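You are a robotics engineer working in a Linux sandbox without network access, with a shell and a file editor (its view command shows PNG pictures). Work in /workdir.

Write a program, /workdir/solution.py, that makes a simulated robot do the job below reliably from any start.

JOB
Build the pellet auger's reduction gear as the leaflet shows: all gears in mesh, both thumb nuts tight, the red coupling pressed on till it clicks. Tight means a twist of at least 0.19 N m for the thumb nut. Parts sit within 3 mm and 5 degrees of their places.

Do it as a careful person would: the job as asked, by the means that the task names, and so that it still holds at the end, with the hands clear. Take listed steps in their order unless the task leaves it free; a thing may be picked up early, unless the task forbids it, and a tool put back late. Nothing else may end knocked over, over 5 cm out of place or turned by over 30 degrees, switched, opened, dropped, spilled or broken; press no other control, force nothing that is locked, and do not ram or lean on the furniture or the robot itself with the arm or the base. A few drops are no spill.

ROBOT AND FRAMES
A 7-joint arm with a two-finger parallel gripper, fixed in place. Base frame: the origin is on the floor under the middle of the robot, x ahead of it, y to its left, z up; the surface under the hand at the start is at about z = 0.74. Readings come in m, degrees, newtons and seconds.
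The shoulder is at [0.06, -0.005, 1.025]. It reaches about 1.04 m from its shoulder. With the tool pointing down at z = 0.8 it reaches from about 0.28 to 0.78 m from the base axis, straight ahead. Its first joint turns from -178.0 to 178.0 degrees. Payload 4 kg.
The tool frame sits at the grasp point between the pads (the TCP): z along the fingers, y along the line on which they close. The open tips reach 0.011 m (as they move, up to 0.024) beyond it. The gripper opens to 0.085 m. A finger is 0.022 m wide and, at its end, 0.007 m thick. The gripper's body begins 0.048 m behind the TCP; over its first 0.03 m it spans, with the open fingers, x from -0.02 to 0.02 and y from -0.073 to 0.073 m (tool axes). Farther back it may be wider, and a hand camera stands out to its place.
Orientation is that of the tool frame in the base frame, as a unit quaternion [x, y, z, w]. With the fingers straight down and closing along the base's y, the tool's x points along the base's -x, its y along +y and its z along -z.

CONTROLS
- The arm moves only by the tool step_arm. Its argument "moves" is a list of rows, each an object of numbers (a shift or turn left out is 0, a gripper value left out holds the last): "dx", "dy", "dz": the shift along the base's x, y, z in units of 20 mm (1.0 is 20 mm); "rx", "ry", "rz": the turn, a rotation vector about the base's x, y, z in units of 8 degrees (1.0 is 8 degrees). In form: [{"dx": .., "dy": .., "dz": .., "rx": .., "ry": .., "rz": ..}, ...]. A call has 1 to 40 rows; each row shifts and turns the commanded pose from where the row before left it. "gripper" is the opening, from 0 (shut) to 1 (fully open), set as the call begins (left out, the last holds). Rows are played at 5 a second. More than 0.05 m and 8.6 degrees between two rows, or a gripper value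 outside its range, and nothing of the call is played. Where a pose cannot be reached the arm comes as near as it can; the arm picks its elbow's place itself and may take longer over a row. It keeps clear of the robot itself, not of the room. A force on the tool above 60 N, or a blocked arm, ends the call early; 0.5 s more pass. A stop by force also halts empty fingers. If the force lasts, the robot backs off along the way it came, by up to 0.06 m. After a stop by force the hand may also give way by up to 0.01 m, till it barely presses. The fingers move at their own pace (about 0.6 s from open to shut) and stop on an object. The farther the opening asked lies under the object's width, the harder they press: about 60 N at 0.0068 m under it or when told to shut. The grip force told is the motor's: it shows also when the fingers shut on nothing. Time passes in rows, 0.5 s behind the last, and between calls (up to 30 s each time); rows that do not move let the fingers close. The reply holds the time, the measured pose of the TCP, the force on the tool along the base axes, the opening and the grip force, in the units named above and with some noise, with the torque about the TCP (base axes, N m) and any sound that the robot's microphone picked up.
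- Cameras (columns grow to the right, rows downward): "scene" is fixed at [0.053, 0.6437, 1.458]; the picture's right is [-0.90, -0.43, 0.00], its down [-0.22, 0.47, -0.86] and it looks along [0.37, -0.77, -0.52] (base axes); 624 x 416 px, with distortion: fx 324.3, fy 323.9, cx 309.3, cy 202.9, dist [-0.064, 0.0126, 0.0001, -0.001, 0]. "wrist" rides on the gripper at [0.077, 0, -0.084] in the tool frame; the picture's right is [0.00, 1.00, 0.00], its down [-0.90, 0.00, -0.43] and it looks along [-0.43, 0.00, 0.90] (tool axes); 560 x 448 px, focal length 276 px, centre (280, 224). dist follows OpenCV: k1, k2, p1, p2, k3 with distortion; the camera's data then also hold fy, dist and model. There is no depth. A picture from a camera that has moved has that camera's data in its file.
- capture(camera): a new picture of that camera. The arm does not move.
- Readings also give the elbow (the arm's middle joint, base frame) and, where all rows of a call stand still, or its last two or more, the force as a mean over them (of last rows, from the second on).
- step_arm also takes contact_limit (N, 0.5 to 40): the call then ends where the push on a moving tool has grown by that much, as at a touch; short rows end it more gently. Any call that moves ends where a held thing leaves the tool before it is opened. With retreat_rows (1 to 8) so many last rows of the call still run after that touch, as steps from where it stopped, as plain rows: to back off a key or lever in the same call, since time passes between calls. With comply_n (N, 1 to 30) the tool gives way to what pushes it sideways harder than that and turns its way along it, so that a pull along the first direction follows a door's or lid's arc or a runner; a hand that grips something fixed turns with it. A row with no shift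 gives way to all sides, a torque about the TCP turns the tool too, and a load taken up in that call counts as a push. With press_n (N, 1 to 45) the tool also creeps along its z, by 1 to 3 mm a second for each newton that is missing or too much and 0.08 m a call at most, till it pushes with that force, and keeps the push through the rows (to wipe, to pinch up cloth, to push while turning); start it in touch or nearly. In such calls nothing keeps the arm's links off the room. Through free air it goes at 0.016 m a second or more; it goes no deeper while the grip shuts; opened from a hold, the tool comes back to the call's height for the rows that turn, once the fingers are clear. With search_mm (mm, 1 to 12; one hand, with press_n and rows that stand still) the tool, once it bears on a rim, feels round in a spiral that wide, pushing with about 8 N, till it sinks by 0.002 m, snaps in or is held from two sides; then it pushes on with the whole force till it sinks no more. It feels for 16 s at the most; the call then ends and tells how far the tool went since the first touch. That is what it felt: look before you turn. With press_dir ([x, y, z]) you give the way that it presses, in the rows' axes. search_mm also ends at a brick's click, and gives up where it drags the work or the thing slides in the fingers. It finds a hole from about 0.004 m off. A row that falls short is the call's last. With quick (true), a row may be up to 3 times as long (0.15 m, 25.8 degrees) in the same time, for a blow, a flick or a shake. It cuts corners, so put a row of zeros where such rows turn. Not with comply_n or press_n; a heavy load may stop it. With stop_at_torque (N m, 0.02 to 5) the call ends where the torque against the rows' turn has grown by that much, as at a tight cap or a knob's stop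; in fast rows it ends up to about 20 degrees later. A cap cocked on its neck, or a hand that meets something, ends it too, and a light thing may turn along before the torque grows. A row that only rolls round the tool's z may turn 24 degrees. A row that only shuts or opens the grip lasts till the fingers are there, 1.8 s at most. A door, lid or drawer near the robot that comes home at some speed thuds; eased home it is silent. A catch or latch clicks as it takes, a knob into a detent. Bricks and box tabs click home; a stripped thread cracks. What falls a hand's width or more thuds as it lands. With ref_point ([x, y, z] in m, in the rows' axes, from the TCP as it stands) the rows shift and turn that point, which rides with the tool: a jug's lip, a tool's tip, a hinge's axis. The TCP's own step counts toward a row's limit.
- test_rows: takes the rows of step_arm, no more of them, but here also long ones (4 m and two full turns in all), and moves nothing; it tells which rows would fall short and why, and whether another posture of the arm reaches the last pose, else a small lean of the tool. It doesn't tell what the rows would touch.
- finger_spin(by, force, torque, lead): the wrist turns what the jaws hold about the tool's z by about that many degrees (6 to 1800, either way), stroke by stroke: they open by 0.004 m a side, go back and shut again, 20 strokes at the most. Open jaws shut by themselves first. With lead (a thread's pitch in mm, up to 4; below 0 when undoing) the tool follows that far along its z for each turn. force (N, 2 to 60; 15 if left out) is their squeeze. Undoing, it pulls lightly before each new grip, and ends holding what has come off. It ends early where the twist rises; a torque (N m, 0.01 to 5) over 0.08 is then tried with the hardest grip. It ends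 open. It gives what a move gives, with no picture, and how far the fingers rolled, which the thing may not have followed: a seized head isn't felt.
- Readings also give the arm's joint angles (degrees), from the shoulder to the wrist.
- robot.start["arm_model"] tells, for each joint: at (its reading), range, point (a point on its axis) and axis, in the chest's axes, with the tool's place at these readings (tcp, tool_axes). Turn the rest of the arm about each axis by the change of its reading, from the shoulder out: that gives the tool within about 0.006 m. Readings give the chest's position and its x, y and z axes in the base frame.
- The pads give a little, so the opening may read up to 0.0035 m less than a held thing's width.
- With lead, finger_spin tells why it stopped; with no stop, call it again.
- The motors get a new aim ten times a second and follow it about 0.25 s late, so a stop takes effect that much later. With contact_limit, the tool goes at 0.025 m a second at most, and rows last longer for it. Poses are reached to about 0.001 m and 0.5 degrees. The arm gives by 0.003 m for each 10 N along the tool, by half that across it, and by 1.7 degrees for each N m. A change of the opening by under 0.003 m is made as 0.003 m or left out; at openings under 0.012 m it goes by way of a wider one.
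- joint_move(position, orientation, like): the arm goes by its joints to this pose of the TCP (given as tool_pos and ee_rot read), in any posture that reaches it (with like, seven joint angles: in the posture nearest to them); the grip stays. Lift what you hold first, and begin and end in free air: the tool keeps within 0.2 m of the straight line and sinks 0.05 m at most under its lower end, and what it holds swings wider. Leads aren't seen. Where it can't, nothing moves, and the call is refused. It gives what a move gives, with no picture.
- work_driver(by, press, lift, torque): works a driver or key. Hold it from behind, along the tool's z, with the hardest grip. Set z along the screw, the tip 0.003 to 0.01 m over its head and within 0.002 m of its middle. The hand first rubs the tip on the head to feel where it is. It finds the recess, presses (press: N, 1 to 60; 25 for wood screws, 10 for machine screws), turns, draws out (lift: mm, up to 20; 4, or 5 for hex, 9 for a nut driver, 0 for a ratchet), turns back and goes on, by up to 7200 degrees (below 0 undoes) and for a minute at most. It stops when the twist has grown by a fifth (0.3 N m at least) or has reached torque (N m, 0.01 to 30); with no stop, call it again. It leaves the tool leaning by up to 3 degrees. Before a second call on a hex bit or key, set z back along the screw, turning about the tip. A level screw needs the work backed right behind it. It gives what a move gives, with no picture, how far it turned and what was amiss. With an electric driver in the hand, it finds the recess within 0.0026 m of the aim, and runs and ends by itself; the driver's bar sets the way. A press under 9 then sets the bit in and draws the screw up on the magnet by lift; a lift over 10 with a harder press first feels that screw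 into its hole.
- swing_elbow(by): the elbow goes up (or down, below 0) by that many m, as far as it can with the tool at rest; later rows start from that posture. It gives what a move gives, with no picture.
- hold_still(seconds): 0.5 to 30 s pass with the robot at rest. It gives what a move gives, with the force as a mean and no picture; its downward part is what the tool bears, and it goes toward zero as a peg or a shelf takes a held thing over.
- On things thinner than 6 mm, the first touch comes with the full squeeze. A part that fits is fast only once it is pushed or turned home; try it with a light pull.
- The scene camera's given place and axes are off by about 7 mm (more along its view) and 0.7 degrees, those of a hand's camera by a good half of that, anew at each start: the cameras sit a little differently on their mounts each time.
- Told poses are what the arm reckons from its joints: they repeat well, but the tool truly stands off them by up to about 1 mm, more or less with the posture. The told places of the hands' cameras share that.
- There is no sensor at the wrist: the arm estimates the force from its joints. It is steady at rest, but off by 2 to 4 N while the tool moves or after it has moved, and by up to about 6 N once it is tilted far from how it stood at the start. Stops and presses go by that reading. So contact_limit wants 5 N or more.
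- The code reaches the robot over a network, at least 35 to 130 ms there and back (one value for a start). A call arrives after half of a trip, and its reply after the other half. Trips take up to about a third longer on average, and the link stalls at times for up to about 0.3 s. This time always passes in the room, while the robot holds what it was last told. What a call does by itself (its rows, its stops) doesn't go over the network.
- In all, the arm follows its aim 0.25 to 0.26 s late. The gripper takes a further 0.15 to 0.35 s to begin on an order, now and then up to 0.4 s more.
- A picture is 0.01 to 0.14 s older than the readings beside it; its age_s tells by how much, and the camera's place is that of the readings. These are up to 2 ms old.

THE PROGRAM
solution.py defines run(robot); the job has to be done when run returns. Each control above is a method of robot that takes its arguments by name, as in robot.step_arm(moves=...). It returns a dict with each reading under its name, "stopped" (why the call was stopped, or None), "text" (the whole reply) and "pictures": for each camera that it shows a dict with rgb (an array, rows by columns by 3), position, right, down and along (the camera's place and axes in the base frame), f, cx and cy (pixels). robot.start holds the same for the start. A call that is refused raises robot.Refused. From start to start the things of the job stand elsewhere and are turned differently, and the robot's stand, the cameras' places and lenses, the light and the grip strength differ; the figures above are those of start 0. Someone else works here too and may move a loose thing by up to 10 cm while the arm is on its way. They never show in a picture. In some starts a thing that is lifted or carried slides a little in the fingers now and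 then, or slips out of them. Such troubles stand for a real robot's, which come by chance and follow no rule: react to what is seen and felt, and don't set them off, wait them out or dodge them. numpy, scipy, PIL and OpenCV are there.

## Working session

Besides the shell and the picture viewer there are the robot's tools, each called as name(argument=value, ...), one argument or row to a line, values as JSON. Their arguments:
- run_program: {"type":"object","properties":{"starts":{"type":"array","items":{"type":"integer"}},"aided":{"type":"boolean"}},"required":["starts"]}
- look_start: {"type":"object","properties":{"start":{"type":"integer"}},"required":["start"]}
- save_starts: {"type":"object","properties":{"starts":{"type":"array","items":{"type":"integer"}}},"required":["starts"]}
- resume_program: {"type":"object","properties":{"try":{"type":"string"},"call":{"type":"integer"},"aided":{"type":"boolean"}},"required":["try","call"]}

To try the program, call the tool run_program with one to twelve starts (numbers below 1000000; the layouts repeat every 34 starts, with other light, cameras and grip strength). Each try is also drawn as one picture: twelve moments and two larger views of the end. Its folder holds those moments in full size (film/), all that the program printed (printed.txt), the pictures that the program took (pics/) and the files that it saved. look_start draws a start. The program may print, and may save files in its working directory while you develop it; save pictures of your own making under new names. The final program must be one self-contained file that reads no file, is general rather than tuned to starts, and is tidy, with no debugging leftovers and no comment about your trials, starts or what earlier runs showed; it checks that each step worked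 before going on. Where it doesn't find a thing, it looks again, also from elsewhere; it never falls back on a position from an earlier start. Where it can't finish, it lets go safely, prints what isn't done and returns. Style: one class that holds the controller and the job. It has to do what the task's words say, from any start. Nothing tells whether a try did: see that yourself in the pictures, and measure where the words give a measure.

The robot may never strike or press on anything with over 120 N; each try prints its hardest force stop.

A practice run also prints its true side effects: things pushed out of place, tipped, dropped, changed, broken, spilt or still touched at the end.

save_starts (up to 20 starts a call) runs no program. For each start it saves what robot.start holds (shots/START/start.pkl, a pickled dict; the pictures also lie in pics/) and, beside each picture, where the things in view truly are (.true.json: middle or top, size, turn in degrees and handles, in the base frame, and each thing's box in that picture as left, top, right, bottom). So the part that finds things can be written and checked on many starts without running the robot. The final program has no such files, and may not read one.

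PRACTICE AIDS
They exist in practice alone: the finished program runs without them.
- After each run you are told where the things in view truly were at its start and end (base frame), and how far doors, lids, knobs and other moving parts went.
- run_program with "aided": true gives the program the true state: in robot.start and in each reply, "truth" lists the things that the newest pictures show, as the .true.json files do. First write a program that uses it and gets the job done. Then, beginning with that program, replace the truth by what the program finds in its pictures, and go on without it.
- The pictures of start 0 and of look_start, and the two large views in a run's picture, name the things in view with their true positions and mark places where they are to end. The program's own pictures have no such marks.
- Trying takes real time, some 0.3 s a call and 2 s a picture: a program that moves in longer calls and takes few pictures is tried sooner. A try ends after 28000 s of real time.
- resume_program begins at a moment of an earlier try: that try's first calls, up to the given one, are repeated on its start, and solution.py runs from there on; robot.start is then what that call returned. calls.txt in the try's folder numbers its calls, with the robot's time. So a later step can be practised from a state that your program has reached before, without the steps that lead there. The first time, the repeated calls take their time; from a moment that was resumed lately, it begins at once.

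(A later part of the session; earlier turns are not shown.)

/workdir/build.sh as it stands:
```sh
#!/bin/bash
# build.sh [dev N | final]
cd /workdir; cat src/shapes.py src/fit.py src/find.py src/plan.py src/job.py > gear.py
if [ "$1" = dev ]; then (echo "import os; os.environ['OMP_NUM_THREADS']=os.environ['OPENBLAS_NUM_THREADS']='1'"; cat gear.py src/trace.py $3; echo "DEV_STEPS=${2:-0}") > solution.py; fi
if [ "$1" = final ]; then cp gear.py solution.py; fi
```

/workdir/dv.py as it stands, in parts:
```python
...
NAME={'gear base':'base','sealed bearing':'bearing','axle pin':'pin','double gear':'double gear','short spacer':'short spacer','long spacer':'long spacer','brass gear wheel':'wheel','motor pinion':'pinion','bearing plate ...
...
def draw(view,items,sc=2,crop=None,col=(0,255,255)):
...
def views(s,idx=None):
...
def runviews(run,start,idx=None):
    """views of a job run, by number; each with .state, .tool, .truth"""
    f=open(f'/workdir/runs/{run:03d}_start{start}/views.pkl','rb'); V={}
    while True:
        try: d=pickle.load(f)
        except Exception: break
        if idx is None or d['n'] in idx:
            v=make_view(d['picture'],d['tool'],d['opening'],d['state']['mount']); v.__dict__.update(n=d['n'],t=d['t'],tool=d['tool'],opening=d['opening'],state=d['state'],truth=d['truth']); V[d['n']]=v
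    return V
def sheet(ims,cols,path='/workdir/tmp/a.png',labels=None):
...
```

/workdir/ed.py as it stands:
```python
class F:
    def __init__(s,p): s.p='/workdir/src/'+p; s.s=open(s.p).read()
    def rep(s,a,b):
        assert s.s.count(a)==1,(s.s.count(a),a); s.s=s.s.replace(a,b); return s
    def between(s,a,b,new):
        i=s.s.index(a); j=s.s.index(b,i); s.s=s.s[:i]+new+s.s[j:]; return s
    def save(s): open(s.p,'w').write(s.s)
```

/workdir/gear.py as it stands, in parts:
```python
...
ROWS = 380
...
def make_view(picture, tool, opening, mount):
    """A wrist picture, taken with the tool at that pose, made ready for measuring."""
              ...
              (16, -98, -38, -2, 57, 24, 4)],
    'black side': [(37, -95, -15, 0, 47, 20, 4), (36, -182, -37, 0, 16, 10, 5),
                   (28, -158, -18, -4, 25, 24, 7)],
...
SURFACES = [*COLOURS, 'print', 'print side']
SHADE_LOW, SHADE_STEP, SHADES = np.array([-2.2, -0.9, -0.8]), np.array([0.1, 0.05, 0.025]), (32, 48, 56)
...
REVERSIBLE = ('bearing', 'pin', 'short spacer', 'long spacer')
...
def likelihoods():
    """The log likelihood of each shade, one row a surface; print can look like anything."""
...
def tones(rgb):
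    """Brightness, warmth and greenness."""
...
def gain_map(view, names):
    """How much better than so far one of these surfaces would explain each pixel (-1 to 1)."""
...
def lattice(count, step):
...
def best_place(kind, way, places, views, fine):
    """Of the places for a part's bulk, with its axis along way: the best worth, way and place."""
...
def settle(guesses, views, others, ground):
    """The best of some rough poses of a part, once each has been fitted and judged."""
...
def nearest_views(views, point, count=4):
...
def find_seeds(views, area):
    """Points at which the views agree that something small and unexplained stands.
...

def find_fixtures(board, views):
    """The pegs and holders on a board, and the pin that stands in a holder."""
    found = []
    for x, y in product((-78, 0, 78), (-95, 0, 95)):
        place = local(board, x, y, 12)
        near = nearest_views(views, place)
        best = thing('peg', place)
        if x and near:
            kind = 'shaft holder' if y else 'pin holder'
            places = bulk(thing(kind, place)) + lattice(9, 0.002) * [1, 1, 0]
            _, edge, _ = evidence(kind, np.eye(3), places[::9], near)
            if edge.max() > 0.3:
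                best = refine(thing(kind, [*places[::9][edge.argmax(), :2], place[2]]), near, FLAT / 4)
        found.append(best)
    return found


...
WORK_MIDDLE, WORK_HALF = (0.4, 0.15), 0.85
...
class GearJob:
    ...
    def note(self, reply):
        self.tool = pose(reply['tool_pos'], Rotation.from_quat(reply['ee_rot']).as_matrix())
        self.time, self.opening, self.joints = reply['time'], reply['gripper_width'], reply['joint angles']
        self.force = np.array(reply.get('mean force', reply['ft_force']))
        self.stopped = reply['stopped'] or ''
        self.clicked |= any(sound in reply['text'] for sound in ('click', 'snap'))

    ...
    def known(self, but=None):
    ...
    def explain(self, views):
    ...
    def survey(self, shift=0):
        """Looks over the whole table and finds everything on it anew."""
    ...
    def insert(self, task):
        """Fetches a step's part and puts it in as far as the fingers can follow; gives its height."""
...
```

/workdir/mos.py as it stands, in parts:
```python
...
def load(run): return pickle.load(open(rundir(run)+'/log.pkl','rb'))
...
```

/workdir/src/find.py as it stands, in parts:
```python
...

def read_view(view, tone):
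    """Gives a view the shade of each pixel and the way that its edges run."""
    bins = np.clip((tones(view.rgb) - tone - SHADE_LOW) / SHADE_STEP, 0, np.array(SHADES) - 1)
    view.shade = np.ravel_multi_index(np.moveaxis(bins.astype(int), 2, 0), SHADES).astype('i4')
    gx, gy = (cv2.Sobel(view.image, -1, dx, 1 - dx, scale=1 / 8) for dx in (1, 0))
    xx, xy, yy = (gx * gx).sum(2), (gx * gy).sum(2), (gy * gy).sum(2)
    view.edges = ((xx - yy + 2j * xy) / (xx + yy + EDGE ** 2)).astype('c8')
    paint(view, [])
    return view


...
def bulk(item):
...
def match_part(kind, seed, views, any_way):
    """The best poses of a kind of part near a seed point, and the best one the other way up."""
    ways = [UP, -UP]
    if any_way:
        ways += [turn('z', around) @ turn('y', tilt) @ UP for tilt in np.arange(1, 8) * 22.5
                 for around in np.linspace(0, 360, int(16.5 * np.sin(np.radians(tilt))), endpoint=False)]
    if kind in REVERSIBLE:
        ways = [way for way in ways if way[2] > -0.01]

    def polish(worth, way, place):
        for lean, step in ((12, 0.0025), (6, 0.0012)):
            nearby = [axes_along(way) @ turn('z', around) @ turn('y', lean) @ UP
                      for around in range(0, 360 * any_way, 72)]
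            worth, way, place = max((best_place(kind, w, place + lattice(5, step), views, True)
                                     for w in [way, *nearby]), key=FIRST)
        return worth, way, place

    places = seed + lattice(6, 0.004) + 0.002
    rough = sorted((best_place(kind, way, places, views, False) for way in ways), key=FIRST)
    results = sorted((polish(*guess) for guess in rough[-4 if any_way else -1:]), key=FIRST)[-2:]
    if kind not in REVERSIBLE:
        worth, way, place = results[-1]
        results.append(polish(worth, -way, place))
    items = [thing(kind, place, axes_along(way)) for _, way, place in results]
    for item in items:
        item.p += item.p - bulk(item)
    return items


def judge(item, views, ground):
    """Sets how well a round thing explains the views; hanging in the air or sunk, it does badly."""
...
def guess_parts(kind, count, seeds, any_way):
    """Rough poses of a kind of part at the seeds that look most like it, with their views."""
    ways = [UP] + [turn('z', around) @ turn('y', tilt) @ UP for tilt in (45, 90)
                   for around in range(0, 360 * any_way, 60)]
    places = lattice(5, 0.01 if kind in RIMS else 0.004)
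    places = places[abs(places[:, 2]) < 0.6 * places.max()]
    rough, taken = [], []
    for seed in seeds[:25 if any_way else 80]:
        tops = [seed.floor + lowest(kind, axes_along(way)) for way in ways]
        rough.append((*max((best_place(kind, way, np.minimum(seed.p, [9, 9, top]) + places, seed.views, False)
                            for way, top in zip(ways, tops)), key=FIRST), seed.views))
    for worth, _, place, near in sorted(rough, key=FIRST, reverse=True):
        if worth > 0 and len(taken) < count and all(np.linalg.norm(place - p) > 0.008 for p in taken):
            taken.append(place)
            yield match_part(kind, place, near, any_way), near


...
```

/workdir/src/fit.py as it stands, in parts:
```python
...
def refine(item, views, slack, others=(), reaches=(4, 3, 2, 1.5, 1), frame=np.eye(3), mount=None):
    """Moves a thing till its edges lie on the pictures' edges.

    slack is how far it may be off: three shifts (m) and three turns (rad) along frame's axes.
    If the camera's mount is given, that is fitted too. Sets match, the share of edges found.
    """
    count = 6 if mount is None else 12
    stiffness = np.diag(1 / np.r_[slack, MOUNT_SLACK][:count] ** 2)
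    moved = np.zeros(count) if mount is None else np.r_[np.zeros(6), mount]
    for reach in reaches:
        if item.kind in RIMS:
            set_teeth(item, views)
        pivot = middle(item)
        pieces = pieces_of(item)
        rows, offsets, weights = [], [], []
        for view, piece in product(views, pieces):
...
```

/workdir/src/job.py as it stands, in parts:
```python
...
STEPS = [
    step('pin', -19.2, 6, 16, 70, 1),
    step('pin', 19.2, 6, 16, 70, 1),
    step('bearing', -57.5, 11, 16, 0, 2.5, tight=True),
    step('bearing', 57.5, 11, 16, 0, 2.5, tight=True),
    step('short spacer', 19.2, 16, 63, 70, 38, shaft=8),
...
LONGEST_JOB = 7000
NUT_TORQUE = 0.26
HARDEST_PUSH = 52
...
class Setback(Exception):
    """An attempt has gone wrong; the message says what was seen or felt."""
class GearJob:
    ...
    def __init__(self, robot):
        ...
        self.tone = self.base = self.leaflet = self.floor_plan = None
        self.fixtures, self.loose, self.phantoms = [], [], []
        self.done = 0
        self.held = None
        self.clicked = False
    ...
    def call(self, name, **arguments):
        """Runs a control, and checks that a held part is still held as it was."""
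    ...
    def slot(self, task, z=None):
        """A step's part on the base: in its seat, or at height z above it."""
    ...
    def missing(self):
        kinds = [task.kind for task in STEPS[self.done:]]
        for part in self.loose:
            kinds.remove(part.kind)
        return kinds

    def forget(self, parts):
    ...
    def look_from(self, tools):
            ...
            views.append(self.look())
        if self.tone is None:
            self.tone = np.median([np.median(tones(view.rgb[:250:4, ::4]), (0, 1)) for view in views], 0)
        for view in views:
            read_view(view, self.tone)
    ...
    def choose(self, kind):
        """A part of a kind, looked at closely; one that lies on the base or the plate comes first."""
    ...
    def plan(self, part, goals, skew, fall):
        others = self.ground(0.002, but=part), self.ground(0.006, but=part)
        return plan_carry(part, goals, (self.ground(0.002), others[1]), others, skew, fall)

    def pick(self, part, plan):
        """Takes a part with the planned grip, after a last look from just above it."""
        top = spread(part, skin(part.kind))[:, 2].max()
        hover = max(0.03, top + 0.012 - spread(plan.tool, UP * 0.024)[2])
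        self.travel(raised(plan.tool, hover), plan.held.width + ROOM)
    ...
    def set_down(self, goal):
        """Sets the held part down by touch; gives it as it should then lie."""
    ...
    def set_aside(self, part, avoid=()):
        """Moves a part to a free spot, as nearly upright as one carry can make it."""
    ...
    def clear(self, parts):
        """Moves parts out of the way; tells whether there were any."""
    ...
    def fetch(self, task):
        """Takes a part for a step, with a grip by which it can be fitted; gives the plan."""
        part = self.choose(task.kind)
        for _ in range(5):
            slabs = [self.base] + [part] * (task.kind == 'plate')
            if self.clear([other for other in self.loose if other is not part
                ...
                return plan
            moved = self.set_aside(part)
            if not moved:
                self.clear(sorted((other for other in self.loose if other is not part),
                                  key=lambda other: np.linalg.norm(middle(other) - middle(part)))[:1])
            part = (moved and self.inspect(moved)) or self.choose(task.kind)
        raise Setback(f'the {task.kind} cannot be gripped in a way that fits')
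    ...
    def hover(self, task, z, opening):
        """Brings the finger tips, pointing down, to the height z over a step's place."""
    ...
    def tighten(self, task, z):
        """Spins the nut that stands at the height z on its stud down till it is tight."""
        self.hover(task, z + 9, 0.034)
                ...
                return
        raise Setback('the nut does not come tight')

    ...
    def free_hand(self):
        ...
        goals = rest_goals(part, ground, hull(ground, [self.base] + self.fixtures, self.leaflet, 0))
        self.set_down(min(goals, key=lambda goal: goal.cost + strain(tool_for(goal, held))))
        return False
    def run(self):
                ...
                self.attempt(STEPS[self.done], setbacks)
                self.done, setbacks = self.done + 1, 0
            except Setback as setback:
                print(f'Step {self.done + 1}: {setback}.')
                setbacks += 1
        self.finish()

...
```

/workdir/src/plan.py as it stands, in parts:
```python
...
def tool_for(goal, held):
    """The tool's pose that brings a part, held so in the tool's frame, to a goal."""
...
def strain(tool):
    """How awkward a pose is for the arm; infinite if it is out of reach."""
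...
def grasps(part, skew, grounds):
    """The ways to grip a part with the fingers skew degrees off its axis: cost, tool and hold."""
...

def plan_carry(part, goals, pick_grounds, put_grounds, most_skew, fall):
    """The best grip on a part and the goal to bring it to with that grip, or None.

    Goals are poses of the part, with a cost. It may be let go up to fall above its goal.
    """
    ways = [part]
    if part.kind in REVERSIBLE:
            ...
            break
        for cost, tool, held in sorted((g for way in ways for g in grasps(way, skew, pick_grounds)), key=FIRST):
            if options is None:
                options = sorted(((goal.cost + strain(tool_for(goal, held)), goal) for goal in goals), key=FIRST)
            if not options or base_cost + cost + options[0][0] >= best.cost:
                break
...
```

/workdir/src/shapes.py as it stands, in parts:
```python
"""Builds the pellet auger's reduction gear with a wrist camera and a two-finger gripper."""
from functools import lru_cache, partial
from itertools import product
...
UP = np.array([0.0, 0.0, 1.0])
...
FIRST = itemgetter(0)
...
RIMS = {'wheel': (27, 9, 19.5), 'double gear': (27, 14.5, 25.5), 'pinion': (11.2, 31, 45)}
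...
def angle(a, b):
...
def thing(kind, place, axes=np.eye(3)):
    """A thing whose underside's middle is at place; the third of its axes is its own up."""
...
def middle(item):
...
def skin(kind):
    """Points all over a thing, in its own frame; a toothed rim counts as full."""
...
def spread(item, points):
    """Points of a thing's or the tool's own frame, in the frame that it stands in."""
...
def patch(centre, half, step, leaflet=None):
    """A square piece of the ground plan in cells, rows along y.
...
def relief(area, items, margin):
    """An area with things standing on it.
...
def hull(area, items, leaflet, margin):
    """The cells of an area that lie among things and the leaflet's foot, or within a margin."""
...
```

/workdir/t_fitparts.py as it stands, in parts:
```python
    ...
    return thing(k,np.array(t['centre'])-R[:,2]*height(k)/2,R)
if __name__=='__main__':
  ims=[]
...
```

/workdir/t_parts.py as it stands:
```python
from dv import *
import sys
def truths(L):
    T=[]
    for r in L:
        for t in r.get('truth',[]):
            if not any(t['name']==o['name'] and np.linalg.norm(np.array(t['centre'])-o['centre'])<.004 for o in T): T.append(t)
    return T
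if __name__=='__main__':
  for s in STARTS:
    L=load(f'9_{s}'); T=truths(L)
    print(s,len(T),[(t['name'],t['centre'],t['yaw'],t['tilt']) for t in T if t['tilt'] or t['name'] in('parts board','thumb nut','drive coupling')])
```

View /workdir/tmp/a.png

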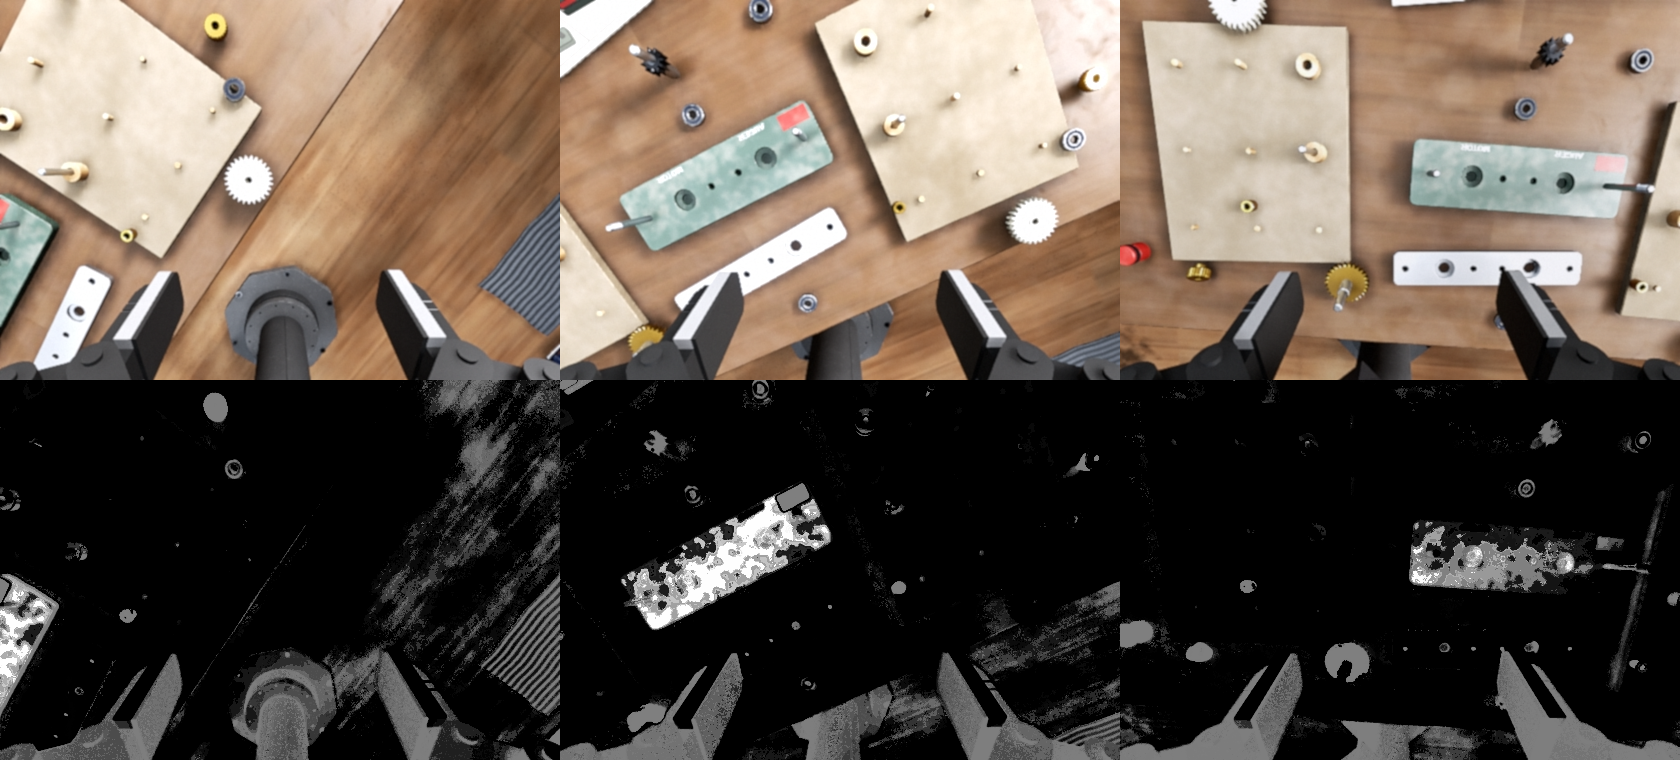

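```bash
cd /workdir && cat > sv.py <<'E'
"""replay saved surveys offline: python3 sv.py run:start,start ... ; compares with the truth"""
import sys,os,pickle,time
os.environ['OMP_NUM_THREADS']=os.environ['OPENBLAS_NUM_THREADS']='1'
from dv import *
cv2.setNumThreads(1)
def raw(run,start,n=40):
    f=open(f'/workdir/runs/{run:03d}_start{start}/views.pkl','rb'); D=[]
    while len(D)<n:
        try: d=pickle.load(f)
        except Exception: break
        if d['state']['fixtures']: break
        D.append(d)
    return D
def truth_of(D):
    T=[]
    for d in D:
        for t in d['truth'] or []:
            if t['name'] in NAME and not any(t['name']==u['name'] and np.linalg.norm(np.subtract(t['centre'],u['centre']))<.004 for u in T): T.append(t)
    return T
class Replay(GearJob):
    def __init__(s,D):
        s.D=D; s.k=0
        class R: start=dict(tool_pos=[.4,0,1],ee_rot=[0,1,0,0],time=0,gripper_width=.085,ft_force=[0,0,0],stopped=None,text='',**{'joint angles':[0]*7})
        super().__init__(R)
    def travel(s,*a,**k): pass
    def look(s):
        d=s.D[s.k]; s.k+=1; v=make_view(d['picture'],d['tool'],d['opening'],s.mount); v.n=d['n']; s.V=getattr(s,'V',[])+[v]; return v
def compare(j,T):
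    out=[]; left=list(j.loose); qs=[]
    for t in T:
        k=NAME[t['name']]
        if k in('base','board'): continue
        c=np.array(t['centre']); m=[p for p in left if p.kind==k and np.linalg.norm(middle(p)-c)<.012]
        if not m: out.append(f'MISS {k} {c} t{t["tilt"]}'); continue
        p=m[0]; left=[o for o in left if o is not p]; tl=angle(p.R[:,2],UP); tt=t['tilt']
        if k in REVERSIBLE: tl,tt=min(tl,180-tl),min(tt,180-tt)
        qs.append(getattr(p,'quality',9))
        if abs(tl-tt)>10: out.append(f'TILT {k} {c} t{tt} seen{tl:.0f}')
    for p in left: out.append(f'PHANTOM {p.kind} {middle(p).round(3)} t{angle(p.R[:,2],UP):.0f} q{getattr(p,"quality",0):.2f}')
    return f'minq{min(qs):.2f} n{len(j.loose)} '+'; '.join(out)
def one(a):
    run,s=a; D=raw(run,s); j=Replay(D); t=time.time()
    try: j.survey()
    except Exception as e: return f'{s}: {type(e).__name__} {e}'
    return f'{s}({s%34}) {time.time()-t:.0f}s tone{j.tone} base m{j.base.match:.2f} boards{sum(f.kind=="board" for f in j.fixtures)} leaf{j.leaflet is not None} '+compare(j,truth_of(D))
def jobs(args): return [(int(a.split(':')[0]),int(s)) for a in args for s in a.split(':')[1].split(',')]
if __name__=='__main__':
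    from multiprocessing import Pool
    np.set_printoptions(precision=3)
    with Pool(2,maxtasksperchild=1) as p:
        for r in p.imap(one,jobs(sys.argv[1:])): print(r,flush=True)
E
./build.sh; python3 sv.py 25:38,40,35,37,39,42,45,48,49,51
```

```text
38(4) 11s tone[4.669 0.506 0.003] base m0.73 boards2 leafTrue minq1.73 n18 PHANTOM coupling [0.138 0.582 0.753] t0 q2.24; PHANTOM nut [ 0.58  -0.046  0.748] t0 q2.41; PHANTOM nut [0.24  0.566 0.761] t0 q1.57
40(6) 10s tone[ 4.699  0.525 -0.001] base m0.69 boards2 leafTrue minq1.68 n18 
35(1) 17s tone[4.617043   0.49949408 0.02126551] base m0.71 boards2 leafTrue minq1.59 n18 PHANTOM coupling [0.122 0.423 0.752] t0 q2.28; PHANTOM nut [0.793 0.191 0.761] t0 q2.36
37(3) 18s tone[ 4.6324067e+00  4.6637392e-01 -2.5947094e-03] base m0.73 boards2 leafTrue minq1.64 n18 PHANTOM coupling [0.037 0.482 0.752] t1 q2.21; PHANTOM nut [0.448 0.21  0.749] t0 q2.18
39(5) 23s tone[ 4.991164    0.4718752  -0.00947058] base m0.76 boards2 leafTrue minq1.01 n18 PHANTOM coupling [0.211 0.692 0.764] t0 q2.30; PHANTOM nut [0.618 0.032 0.761] t0 q2.13; PHANTOM nut [0.058 0.563 0.76 ] t0 q2.11
42(8) 21s tone[4.736102   0.4232278  0.00586677] base m0.68 boards2 leafTrue minq1.73 n18 MISS bearing [ 0.434 -0.311  0.754] t0; PHANTOM coupling [0.61  0.185 0.753] t0 q2.19; PHANTOM nut [ 0.583 -0.209  0.761] t0 q2.25; PHANTOM bearing [0.647 0.112 0.765] t94 q1.06
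45(11) 18s tone[4.6903973e+00 4.1253233e-01 1.3208389e-03] base m0.75 boards2 leafTrue minq1.75 n18 PHANTOM coupling [0.058 0.593 0.752] t0 q2.32; PHANTOM nut [ 0.725 -0.055  0.749] t0 q2.40
48(14) 21s tone[4.8728013e+00 4.7000360e-01 2.1549463e-03] base m0.68 boards2 leafTrue minq1.15 n18 
49(15) 11s tone[ 4.8057189e+00  6.4869547e-01 -1.7116070e-03] base m0.75 boards2 leafTrue minq1.78 n18 PHANTOM coupling [ 0.403 -0.038  0.752] t0 q2.35
51(17) 17s tone[ 4.6101680e+00  4.0546513e-01 -2.4248362e-03] base m0.74 boards2 leafTrue minq1.66 n18 PHANTOM coupling [0.155 0.589 0.764] t0 q2.31; PHANTOM nut [0.538 0.029 0.761] t0 q2.32; PHANTOM nut [0.325 0.689 0.749] t0 q2.26
```

```bash
cd /workdir && export OMP_NUM_THREADS=1 && cat > tmp/tone.py <<'E'
import sys; sys.path.insert(0,'/workdir')
from sv import *
np.set_printoptions(precision=3)
def fit_tone(views):
    px=np.vstack([tones(v.rgb[:250:4,::4]).reshape(-1,3) for v in views])
    mix=np.log(np.exp(likelihoods()[[SURFACES.index(n) for n in ('table','board','green')]]).T@[.55,.35,.1])
    tone=np.median(px,0); px=px[::len(px)//4000]
    def fit(t):
        bins=np.clip((px-t-SHADE_LOW)/SHADE_STEP,0,np.array(SHADES)-1).astype(int)
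        return mix[np.ravel_multi_index(bins.T,SHADES)].mean()
    for st in (1,.4,.15):
        tone=max(tone+lattice(7,st)*SHADE_STEP*[1,2,.4],key=fit)
    return tone,fit(tone)
for run,s in jobs(['25:38,40,35,37,39,42,44,45,48,49,51','24:4,6,13,9,0,21,24']):
    D=raw(run,s); V=[Record(rgb=d['picture']['rgb'][:ROWS]) for d in D]
    med=lambda V:np.median([np.median(tones(v.rgb[:250:4,::4]),(0,1)) for v in V],0)
    print(s,med(V[:3]).round(2),med(V).round(2),*[(t.round(2),round(float(f),2)) for t,f in (fit_tone(V[:3]),fit_tone(V))])
E
python3 tmp/tone.py; grep -n "tone" t_pix.py t_gmm*.py t_label.py t_find.py | head
```

```text
38 [4.67 0.51 0.  ] [4.68 0.52 0.  ] (array([ 4.72,  0.5 , -0.01]), 3.19) (array([ 4.78,  0.51, -0.01]), 2.29)
40 [ 4.7   0.53 -0.  ] [4.69 0.58 0.  ] (array([ 4.67,  0.57, -0.01]), 3.02) (array([ 4.74,  0.57, -0.01]), 2.17)
35 [4.62 0.5  0.02] [4.61 0.56 0.02] (array([4.63, 0.57, 0.01]), 3.04) (array([4.65, 0.58, 0.01]), 2.27)
37 [ 4.63  0.47 -0.  ] [ 4.68  0.51 -0.  ] (array([ 4.68,  0.52, -0.01]), 2.99) (array([ 4.75,  0.52, -0.01]), 2.24)
39 [ 4.99  0.47 -0.01] [ 4.91  0.55 -0.01] (array([ 4.93,  0.53, -0.02]), 2.92) (array([ 4.93,  0.54, -0.02]), 2.27)
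42 [4.74 0.42 0.01] [4.69 0.51 0.  ] (array([ 4.71,  0.49, -0.02]), 3.02) (array([ 4.72,  0.49, -0.01]), 2.09)
44 [5.16 0.23 0.  ] [5.16 0.23 0.  ] (array([ 5.05,  0.35, -0.02]), 2.89) (array([ 5.05,  0.35, -0.02]), 2.89)
45 [4.69 0.41 0.  ] [4.68 0.47 0.  ] (array([ 4.71,  0.46, -0.01]), 2.94) (array([ 4.72,  0.48, -0.01]), 2.16)
48 [4.87 0.47 0.  ] [ 4.85  0.62 -0.  ] (array([ 4.81,  0.58, -0.01]), 2.9) (array([ 4.88,  0.6 , -0.01]), 2.4)
49 [ 4.81  0.65 -0.  ] [ 4.79  0.64 -0.  ] (array([ 4.84,  0.62, -0.01]), 2.37) (array([ 4.87,  0.63, -0.01]), 1.81)
51 [ 4.61  0.41 -0.  ] [ 4.61  0.47 -0.01] (array([ 4.59,  0.45, -0.02]), 2.83) (array([ 4.67,  0.47, -0.02]), 2.17)
4 [4.7  0.44 0.01] [4.74 0.46 0.01] (array([ 4.75,  0.46, -0.  ]), 3.26) (array([4.8 , 0.45, 0.  ]), 2.71)
6 [ 4.63  0.62 -0.01] [ 4.74  0.61 -0.02] (array([ 4.67,  0.62, -0.03]), 3.02) (array([ 4.77,  0.61, -0.03]), 2.48)
13 [ 4.73  0.39 -0.02] [ 4.73  0.41 -0.02] (array([ 4.73,  0.4 , -0.03]), 3.12) (array([ 4.78,  0.43, -0.03]), 2.61)
9 [4.91 0.48 0.  ] [4.82 0.54 0.  ] (array([ 4.88,  0.51, -0.02]), 2.9) (array([ 4.86,  0.52, -0.01]), 2.44)
0 [ 4.88  0.51 -0.02] [ 4.84  0.52 -0.02] (array([ 4.92,  0.51, -0.03]), 2.84) (array([ 4.87,  0.53, -0.03]), 2.5)
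21 [4.78 0.32 0.02] [4.78 0.44 0.01] (array([ 4.76,  0.42, -0.  ]), 2.49) (array([ 4.81,  0.44, -0.  ]), 2.19)
24 [4.97 0.55 0.  ] [4.91 0.54 0.01] (array([ 5.01,  0.53, -0.01]), 2.7) (array([ 4.93,  0.52, -0.01]), 2.09)
t_find.py:8:    tone=np.median([np.median(tones(v.rgb[:250:4,::4]).reshape(-1,3),0) for v in V],0)
t_find.py:9:    for v in V: read_view(v,tone)
```

```bash
cd /workdir && export OMP_NUM_THREADS=1 && cat > tmp/e1.py <<'E'
from ed import F
F('find.py').rep('''def read_view(view, tone):''','''def find_tone(views):
    """The room's mean tone: the one by which the table, boards and base best explain the views."""
    shades = np.vstack([tones(view.rgb[:250:8, ::8]).reshape(-1, 3) for view in views])
    rows = likelihoods()[[SURFACES.index(name) for name in ('table', 'board', 'green')]]
    mixture, tone = np.log([0.55, 0.35, 0.1] @ np.exp(rows)), np.median(shades, 0)
    for step in (1, 0.4, 0.15):
        tone = max(tone + lattice(7, step) * SHADE_STEP * [1, 2, 0.4],
                   key=lambda guess: mixture[shade_index(shades - guess)].mean())
    return tone


def shade_index(shades):
    bins = np.clip((shades - SHADE_LOW) / SHADE_STEP, 0, np.array(SHADES) - 1).astype(int)
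    return np.ravel_multi_index(np.moveaxis(bins, -1, 0), SHADES).astype('i4')


def read_view(view, tone):''').rep('''    bins = np.clip((tones(view.rgb) - tone - SHADE_LOW) / SHADE_STEP, 0, np.array(SHADES) - 1)
    view.shade = np.ravel_multi_index(np.moveaxis(bins.astype(int), 2, 0), SHADES).astype('i4')
''','''    view.shade = shade_index(tones(view.rgb) - tone)
''').save()
F('job.py').rep('''        if self.tone is None:
            self.tone = np.median([np.median(tones(view.rgb[:250:4, ::4]), (0, 1)) for view in views], 0)
''','''        if self.base is None:
            self.tone = find_tone(views)
''').save()
E
python3 tmp/e1.py 2>&1 || (cp tmp/e1.py e1.py; python3 e1.py); sed -i 's/for p in left: out.append/for p in left:\n        if not(p.kind in ("nut","coupling") and p.quality>1.5): out.append/; s/f.minq{min(qs):.2f} /f"meanq{np.mean([q for q in qs if q<9]):.2f} "+f'"'"'minq{min(qs):.2f} /' sv.py; ./build.sh; python3 sv.py 25:38,40,35,37,39,42,45,48,49,51; python3 - <<'E'
import sys; sys.path.insert(0,'/workdir')
from sv import *
D=raw(25,44); j=Replay(D)
try: j.survey()
except Exception as e: print(repr(e), j.base)
E
```

```text
38(4) 19s tone[ 4.715  0.5   -0.011] base m0.73 boards2 leafTrue meanq2.22 minq1.74 n18 
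40(6) 12s tone[ 4.678  0.567 -0.014] base m0.69 boards2 leafTrue meanq2.08 minq1.66 n18 
35(1) 18s tone[4.62376629 0.57212237 0.01273124] base m0.71 boards2 leafTrue meanq2.17 minq1.61 n18 
37(3) 19s tone[ 4.68312159  0.51399101 -0.01400024] base m0.73 boards2 leafTrue meanq2.18 minq1.74 n18 
39(5) 24s tone[ 4.93846928  0.51919136 -0.02627893] base m0.76 boards2 leafTrue meanq1.94 minq1.14 n18 
42(8) 22s tone[ 4.71394726  0.49449567 -0.01708992] base m0.68 boards2 leafTrue meanq2.12 minq1.74 n17 MISS bearing [ 0.434 -0.311  0.754] t0
45(11) 20s tone[ 4.72394028  0.45968594 -0.01549718] base m0.75 boards2 leafTrue meanq2.22 minq1.76 n18 
48(14) 18s tone[ 4.80638477  0.56750645 -0.01507315] base m0.68 boards2 leafTrue meanq2.02 minq1.41 n18 
49(15) 12s tone[ 4.8391662   0.62319574 -0.01378001] base m0.75 boards2 leafTrue meanq2.22 minq1.80 n18 
51(17) 19s tone[ 4.57632732  0.44989971 -0.02044971] base m0.74 boards2 leafTrue meanq2.17 minq1.74 n18 
IndexError('list index out of range') namespace(kind='base', p=array([0.52, 0.32, 0.74]), R=array([[-0.72, -0.69,  0.  ],
       [ 0.69, -0.72, -0.  ],
       [ 0.  ,  0.  ,  1.  ]]), match=0.3981235004304345)
```

```bash
cd /workdir && export OMP_NUM_THREADS=1 && cat > tmp/m42.py <<'E'
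import sys; sys.path.insert(0,'/workdir')
from sv import *
D=raw(25,42); j=Replay(D); j.survey()
P=np.array([.434,-.311,.754]); near=nearest_views(j.V,P)
j.explain(j.V)
area=patch(P,.13,.003,j.leaflet); g=relief(area,j.known(),area.step)
print([(s.p,len(s.views)) for s in find_seeds(j.V,g)])
it=settle([thing('bearing',P-[0,0,.004])],near,j.known(),g); print(it)
names = ['steel', 'brass', 'nylon', 'red', 'black', 'black side']
ims=[draw(v,[],4,(P,40)) for v in near]+[draw(v,[it]+[p for p in j.loose if p.kind=='plate'],4,(P,40)) for v in near]
for v in near: v.rgb=cv2.cvtColor(((gain_map(v,names)+1)*127).astype('u1'),cv2.COLOR_GRAY2RGB)
sheet(ims+[draw(v,[],4,(P,40)) for v in near],4)
E
python3 tmp/m42.py
```

```text
[(array([ 0.44, -0.27,  0.75]), 4), (array([ 0.43, -0.32,  0.75]), 4), (array([ 0.3 , -0.44,  0.82]), 2), (array([ 0.36, -0.2 ,  0.8 ]), 4), (array([ 0.36, -0.41,  0.82]), 3), (array([ 0.44, -0.23,  0.75]), 4), (array([ 0.32, -0.34,  0.78]), 4), (array([ 0.45, -0.2 ,  0.75]), 4)]
namespace(kind='bearing', p=array([ 0.43, -0.31,  0.75]), R=array([[ 1., -0.,  0.],
       [ 0.,  1.,  0.],
       [-0., -0.,  1.]]), match=0.6206227246289993, colour=np.float64(0.11366347469188683), edge=np.float64(0.5787086899705437), worth=np.float64(407.77756974489944), quality=np.float64(1.3129948892914298))
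```

View /workdir/tmp/a.png

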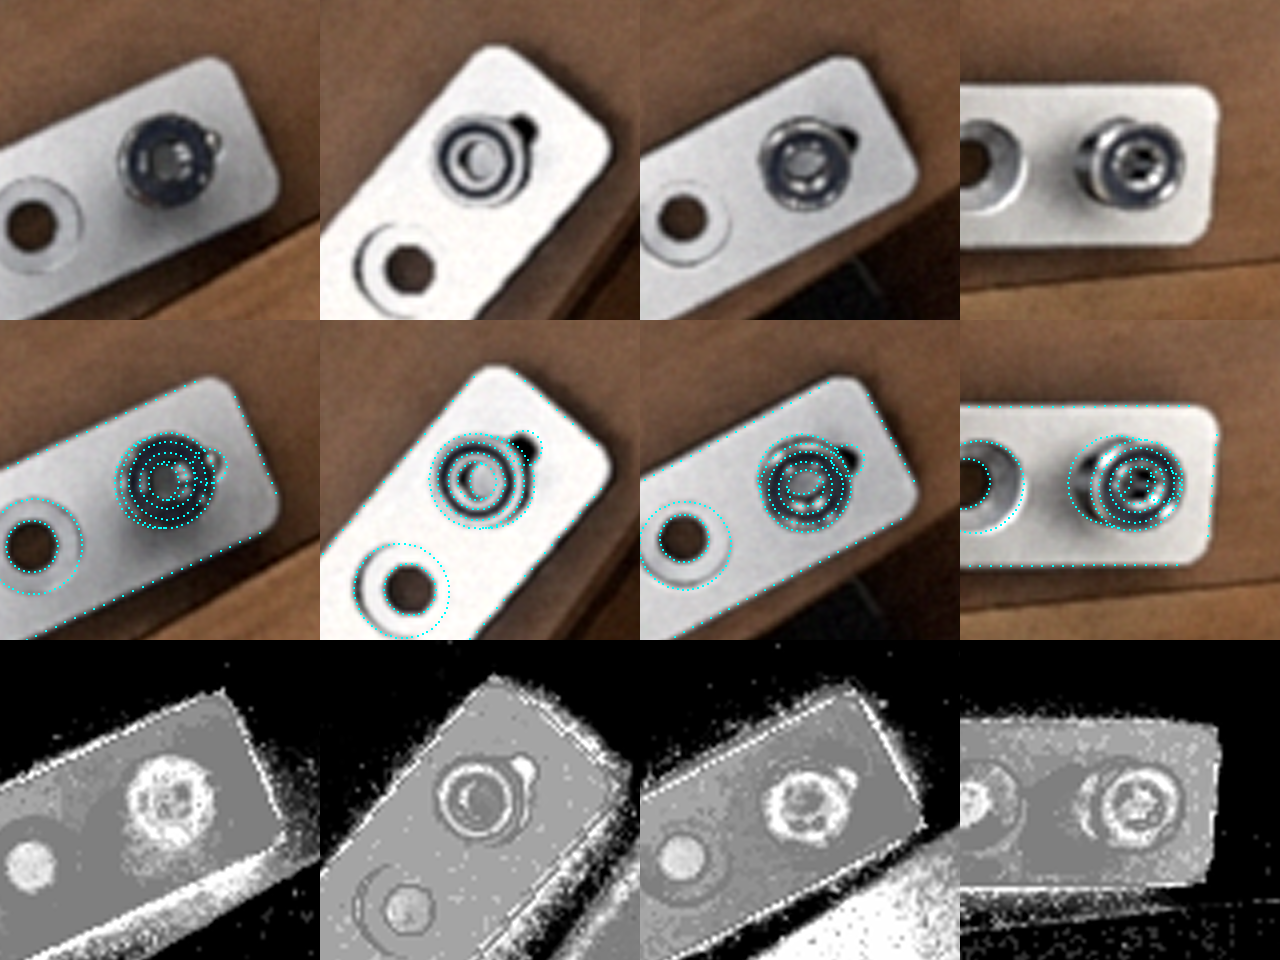

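```bash
cd /workdir && export OMP_NUM_THREADS=1 && cat > tmp/m42.py <<'E'
import sys; sys.path.insert(0,'/workdir')
from sv import *
np.set_printoptions(precision=3)
D=raw(25,42); j=Replay(D); j.survey()
P=np.array([.434,-.311,.754]); near=nearest_views(j.V,P)
j.explain(j.V)
area = patch(WORK_MIDDLE, WORK_HALF, 0.003, j.leaflet)
area.free &= hull(area, j.known(), j.leaflet, 0.13); g=relief(area,j.known(),area.step)
S=find_seeds(j.V,g); print(len(S),[i for i,s in enumerate(S) if np.linalg.norm(s.p-P)<.02])
for i,s in enumerate(S):
    pl=lattice(5,.004); pl=pl[abs(pl[:,2])<.6*pl.max()]
    c=np.minimum(s.p,[9,9,s.floor+.004])
    a=best_place('bearing',UP,c+pl,s.views,False); b=best_place('bearing',UP,c+pl,s.views,True)
    if max(a[0],b[0])>0: print(i,s.p,round(float(s.floor),3),int(a[0]),a[2],int(b[0]),b[2])
E
python3 tmp/m42.py
```

```text
50 [14]
0 [0.297 0.014 0.753] 0.74 170 [0.305 0.022 0.743] 144 [0.301 0.022 0.743]
1 [0.465 0.536 0.753] 0.767 95 [0.473 0.54  0.749] 8 [0.473 0.54  0.749]
2 [0.732 0.413 0.746] 0.814 57 [0.736 0.421 0.747] -26 [0.74  0.417 0.747]
5 [ 0.291 -0.085  0.795] 0.74 157 [ 0.291 -0.089  0.747] 99 [ 0.287 -0.085  0.747]
12 [ 0.762 -0.316  0.753] 0.78 54 [ 0.77  -0.312  0.753] 0 [ 0.766 -0.312  0.757]
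14 [ 0.432 -0.322  0.746] 0.751 33 [ 0.432 -0.318  0.747] 202 [ 0.432 -0.314  0.751]
```

```bash
cd /workdir && export OMP_NUM_THREADS=1 && cat > e1.py <<'E'
from ed import F
F('find.py').rep('''    places = places[abs(places[:, 2]) < 0.6 * places.max()]
''','''    places = places[abs(places[:, 2] - 0.001) < (0.6 if any_way or kind in RIMS else 0.9) * places.max()]
''').rep("np.minimum(seed.p, [9, 9, top]) + places, seed.views, False)","np.minimum(seed.p, [9, 9, top]) + places, seed.views, not any_way)").rep("best_place(kind, way, places, views, False) for way in ways","best_place(kind, way, places, views, not any_way) for way in ways").save()
E
python3 e1.py; ./build.sh; python3 sv.py 25:38,40,35,37,39,42,45,48,49,51
```

```text
38(4) 19s tone[ 4.715  0.5   -0.011] base m0.73 boards2 leafTrue meanq2.22 minq1.74 n18 
40(6) 13s tone[ 4.678  0.567 -0.014] base m0.69 boards2 leafTrue meanq2.08 minq1.66 n18 
35(1) 19s tone[4.62376629 0.57212237 0.01273124] base m0.71 boards2 leafTrue meanq2.17 minq1.61 n18 
37(3) 21s tone[ 4.68312159  0.51399101 -0.01400024] base m0.73 boards2 leafTrue meanq2.18 minq1.74 n18 
39(5) 26s tone[ 4.93846928  0.51919136 -0.02627893] base m0.76 boards2 leafTrue meanq1.94 minq1.14 n18 
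42(8) 24s tone[ 4.71394726  0.49449567 -0.01708992] base m0.68 boards2 leafTrue meanq2.13 minq1.75 n17 MISS bearing [ 0.434 -0.311  0.754] t0
45(11) 21s tone[ 4.72394028  0.45968594 -0.01549718] base m0.75 boards2 leafTrue meanq2.22 minq1.76 n18 
48(14) 18s tone[ 4.80638477  0.56750645 -0.01507315] base m0.68 boards2 leafTrue meanq2.02 minq1.41 n18 
49(15) 13s tone[ 4.8391662   0.62319574 -0.01378001] base m0.75 boards2 leafTrue meanq2.21 minq1.80 n18 
51(17) 19s tone[ 4.57632732  0.44989971 -0.02044971] base m0.74 boards2 leafTrue meanq2.17 minq1.74 n18 
```

```bash
cd /workdir && export OMP_NUM_THREADS=1 && cat > e1.py <<'E'
from ed import F
F('find.py').between('''    wanted, found, ground = list(wanted), [], relief(area, known, area.step)''','''            if item.kind in wanted and judge''','''    wanted, found, ground = list(wanted), [], relief(area, known, area.step)
    hints = [(thing(hint.kind, hint.p, hint.R), nearest_views(views, bulk(hint))) for hint in hints]
    guesses = [(settle([hint], near, known, ground), near) for hint, near in hints if near]
    for any_way, enough in ((False, 1.55), (False, 1.55), (True, 1.3), (True, least)):
        seeds = find_seeds(views, ground) if wanted else []
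        guesses = [(judge(item, near, ground), near) for item, near in guesses if item.kind in wanted
                   and all(np.linalg.norm(bulk(item) - bulk(other)) > 0.008 for other in found)]
        guesses += [(settle(poses, near, known + found, ground), near) for kind in sorted(set(wanted))
                    for poses, near in guess_parts(kind, wanted.count(kind) + 3, seeds, any_way)]
        for item, near in sorted(guesses, key=lambda guess: -guess[0].worth):
''').save()
E
python3 e1.py; grep -n "def find_parts" -A 26 src/find.py; ./build.sh; python3 sv.py 25:38,40,35,37,39,42,45,48,49,51
```

```text
413:def find_parts(wanted, views, area, known, hints=(), least=LIKELY):
414-    """Looks for the wanted kinds of round parts: first for those on end, then for the rest.
415-
416-    Hints are parts as they were last seen; they compete with the fresh guesses.
417-    """
418-    wanted, found, ground = list(wanted), [], relief(area, known, area.step)
419-    hints = [(thing(hint.kind, hint.p, hint.R), nearest_views(views, bulk(hint))) for hint in hints]
420-    guesses = [(settle([hint], near, known, ground), near) for hint, near in hints if near]
421-    for any_way, enough in ((False, 1.55), (False, 1.55), (True, 1.3), (True, least)):
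422-        seeds = find_seeds(views, ground) if wanted else []
423-        guesses = [(judge(item, near, ground), near) for item, near in guesses if item.kind in wanted
424-                   and all(np.linalg.norm(bulk(item) - bulk(other)) > 0.008 for other in found)]
425-        guesses += [(settle(poses, near, known + found, ground), near) for kind in sorted(set(wanted))
426-                    for poses, near in guess_parts(kind, wanted.count(kind) + 3, seeds, any_way)]
427-        for item, near in sorted(guesses, key=lambda guess: -guess[0].worth):
428-            if item.kind in wanted and judge(item, near, ground).quality > enough and plausible(item):
429-                wanted.remove(item.kind)
430-                found.append(item)
431-                for view in views:
432-                    paint(view, [item], afresh=False)
433-    return found
434-
435-
436-def find_fixtures(board, views):
437-    """The pegs and holders on a board, and the pin that stands in a holder."""
438-    found = []
439-    for x, y in product((-78, 0, 78), (-95, 0, 95)):
38(4) 20s tone[ 4.715  0.5   -0.011] base m0.73 boards2 leafTrue meanq2.22 minq1.74 n18 
40(6) 13s tone[ 4.678  0.567 -0.014] base m0.69 boards2 leafTrue meanq2.08 minq1.66 n18 
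35(1) 20s tone[4.62376629 0.57212237 0.01273124] base m0.71 boards2 leafTrue meanq2.17 minq1.61 n18 
37(3) 22s tone[ 4.68312159  0.51399101 -0.01400024] base m0.73 boards2 leafTrue meanq2.18 minq1.74 n18 
39(5) 27s tone[ 4.93846928  0.51919136 -0.02627893] base m0.76 boards2 leafTrue meanq1.94 minq1.14 n18 
42(8) 21s tone[ 4.71394726  0.49449567 -0.01708992] base m0.68 boards2 leafTrue meanq2.06 minq1.30 n18 
45(11) 22s tone[ 4.72394028  0.45968594 -0.01549718] base m0.75 boards2 leafTrue meanq2.22 minq1.76 n18 
48(14) 20s tone[ 4.80638477  0.56750645 -0.01507315] base m0.68 boards2 leafTrue meanq2.02 minq1.41 n18 
49(15) 13s tone[ 4.8391662   0.62319574 -0.01378001] base m0.75 boards2 leafTrue meanq2.21 minq1.80 n18 
51(17) 21s tone[ 4.57632732  0.44989971 -0.02044971] base m0.74 boards2 leafTrue meanq2.17 minq1.74 n18 
```

```bash
cd /workdir && export OMP_NUM_THREADS=1 && cat > e1.py <<'E'
from ed import F
F('shapes.py').rep('from functools import lru_cache, partial','from collections import Counter\nfrom functools import lru_cache, partial').save()
F('fit.py').rep('''    count = 6 if mount is None else 12
''','''    item.match = 0.0
    if not views:
        return item
    count = 6 if mount is None else 12
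''').save()
F('plan.py').rep('''def plan_carry(part, goals, pick_grounds, put_grounds, most_skew, fall):
    """The best grip on a part and the goal to bring it to with that grip, or None.

    Goals are poses of the part, with a cost. It may be let go up to fall above its goal.
    """
''','''def repeat_cost(tool, failed):
    """The cost of a pose that is much like some that have failed."""
    return 0.7 * sum(np.linalg.norm(tool.p - other.p) < 0.02 and np.trace(tool.R @ other.R.T) > 2.8
                     for other in failed)


def plan_carry(part, goals, pick_grounds, put_grounds, most_skew, fall, failed):
    """The best grip on a part and the goal to bring it to with that grip, or None.

    Goals are poses of the part, with a cost. It may be let go up to fall above its goal.
    """
''').rep('''        for cost, tool, held in sorted((g for way in ways for g in grasps(way, skew, pick_grounds)), key=FIRST):
            if options is None:
                options = sorted(((goal.cost + strain(tool_for(goal, held)), goal) for goal in goals), key=FIRST)
''','''        grips = [(cost + repeat_cost(tool, failed), tool, held)
                 for way in ways for cost, tool, held in grasps(way, skew, pick_grounds)]
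        for cost, tool, held in sorted(grips, key=FIRST):
            if options is None:
                tools = [tool_for(goal, held) for goal in goals]
                options = sorted(((goal.cost + strain(end) + repeat_cost(end, failed), goal)
                                  for goal, end in zip(goals, tools)), key=FIRST)
''').save()
F('job.py').rep('''        self.fixtures, self.loose, self.phantoms = [], [], []
''','''        self.fixtures, self.loose, self.phantoms, self.failed = [], [], [], []
''').rep('''        kinds = [task.kind for task in STEPS[self.done:]]
        for part in self.loose:
            kinds.remove(part.kind)
        return kinds
''','''        needed = Counter(task.kind for task in STEPS[self.done:])
        return list((needed - Counter(part.kind for part in self.loose)).elements())
''').rep("others, skew, fall)","others, skew, fall, self.failed)").rep('''        top = spread(part, skin(part.kind))[:, 2].max()
''','''        self.tried = [plan.tool, tool_for(plan.goal, plan.held)]
        top = spread(part, skin(part.kind))[:, 2].max()
''').rep('''        self.done = 0
''','''        self.done, self.tried = 0, []
''').rep('''                self.done, setbacks = self.done + 1, 0
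''','''                self.done, self.failed, setbacks = self.done + 1, [], 0
''').rep('''                setbacks += 1
''','''                self.failed, setbacks = self.failed + self.tried, setbacks + 1
            self.tried = []
''').rep('''        part = self.choose(task.kind)
        for _ in range(5):
''','''        part, moved = self.choose(task.kind), None
        for _ in range(6):
''').between('''            moved = self.set_aside(part)
''','''            part = (moved and''','''            no_room_at_slot = moved and part.R[2, 2] > 0.98
            moved = None if no_room_at_slot else self.set_aside(part)
            if not moved:
                crowded = middle(self.slot(task) if no_room_at_slot else part)
                self.clear(sorted((other for other in self.loose if other is not part),
                                  key=lambda other: np.linalg.norm(middle(other) - crowded))[:1])
''').between('''        """Spins the nut that''','''        raise Setback('the nut does not come tight')''','''        """Spins the nut that stands at the height z down its stud, till it has twice held the twist."""
        self.hover(task, z + 9, 0.034)
        held = 0
        for _ in range(8):
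            self.call('finger_spin', by=1800, force=15, torque=NUT_TORQUE, lead=1.25)
            held = held + 1 if 'twist' in self.stopped else 0
            if held == 2:
                return
''').rep('''        self.set_down(min(goals, key''','''        if not goals:
            raise Setback(f'there is no free spot for the {part.kind}')
        self.set_down(min(goals, key''').rep('NUT_TORQUE = 0.26','NUT_TORQUE = 0.28').save()
E
python3 e1.py; ./build.sh; sed -n 1,200p t_plan.py | head -60
```

```text
from dv import *
import sys
items=pickle.load(open('tmp/items.pkl','rb'))
class R: start=dict(tool_pos=[.4,0,1],ee_rot=[0,1,0,0],gripper_width=.085,stopped=None,text='',ft_force=[0,0,0],**{'joint angles':[0]*7})
def show(x): return f'c{x.cost:.2f} skew{angle(x.held.R[:,2],-UP):.0f} tilt{angle(x.tool.R[:,2],-UP):.0f} held{np.round(x.held.p*1e3,1)} w{x.held.width*1e3:.0f} lift{x.lift*1e3:.1f} q{np.round(posture(x.tool))} gt{angle(x.goal.R[:,2],UP):.0f} q{np.round(posture(tool_for(x.goal,x.held)))}'
for s in map(int,sys.argv[1].split(',')):
    V,b,L=views(s,range(1,13)); T=items[s]
    tone=np.median([np.median(tones(v.rgb[:250:4,::4]).reshape(-1,3),0) for v in V],0)
    for v in V: read_view(v,tone)
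    j=GearJob(R); j.leaflet=find_leaflet(V,patch([.4,.15],.85,.005)); area=patch([.4,.15],.85,.005,j.leaflet); j.find_base(V,area); j.explain(V)
    for bd in find_slabs('board',V,area,2): refine(bd,nearest_views(V,bd.p,8),FLAT,reaches=(8,6,4,3,2,1.5,1)); j.fixtures+=[bd]+find_fixtures(bd,V)
    for h in j.fixtures:
        if h.kind=='pin holder': j.loose+=find_pin(h,V)
    print('START',s,'pins',[round(p.match,2) for p in j.loose])
    ar=patch([.4,.15],.85,.003,j.leaflet); ar.free&=hull(ar,j.known(),j.leaflet,.13); j.find_missing(V,ar)
    for k,task in enumerate(STEPS):
        j.done=k; P=[p for p in j.loose if p.kind==task.kind]
        if not P: print('  none',task.kind); continue
        part=P[0]; t0=time.time()
        goals=[Record(p=j.slot(task).p,R=j.base.R@turn('z',sp),spin=sp,cost=0) for sp in range(0,360,180 if task.kind=='plate' else 15)]
        plan=j.plan(part,goals,task.skew,task.fall*MM); tag='direct'
        if not plan:
            g=j.ground(.004,part); goals=rest_goals(part,g,hull(g,[j.base]+j.fixtures,j.leaflet,0)); plan=j.plan(part,goals,180,.003); tag='aside(%d)'%len(goals)
        if len(sys.argv)>2 or not plan or tag!='direct' or plan.cost>1.6: print('  %-12s t%3.0f r%.2f %s'%(part.kind,angle(part.R[:,2],UP),bearing_of(part.p)[0],tag),plan and show(plan),'%.1fs'%(time.time()-t0))
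        j.forget([part])
```

```bash
cd /workdir && ./build.sh dev 0
```

```text
(no output)
```

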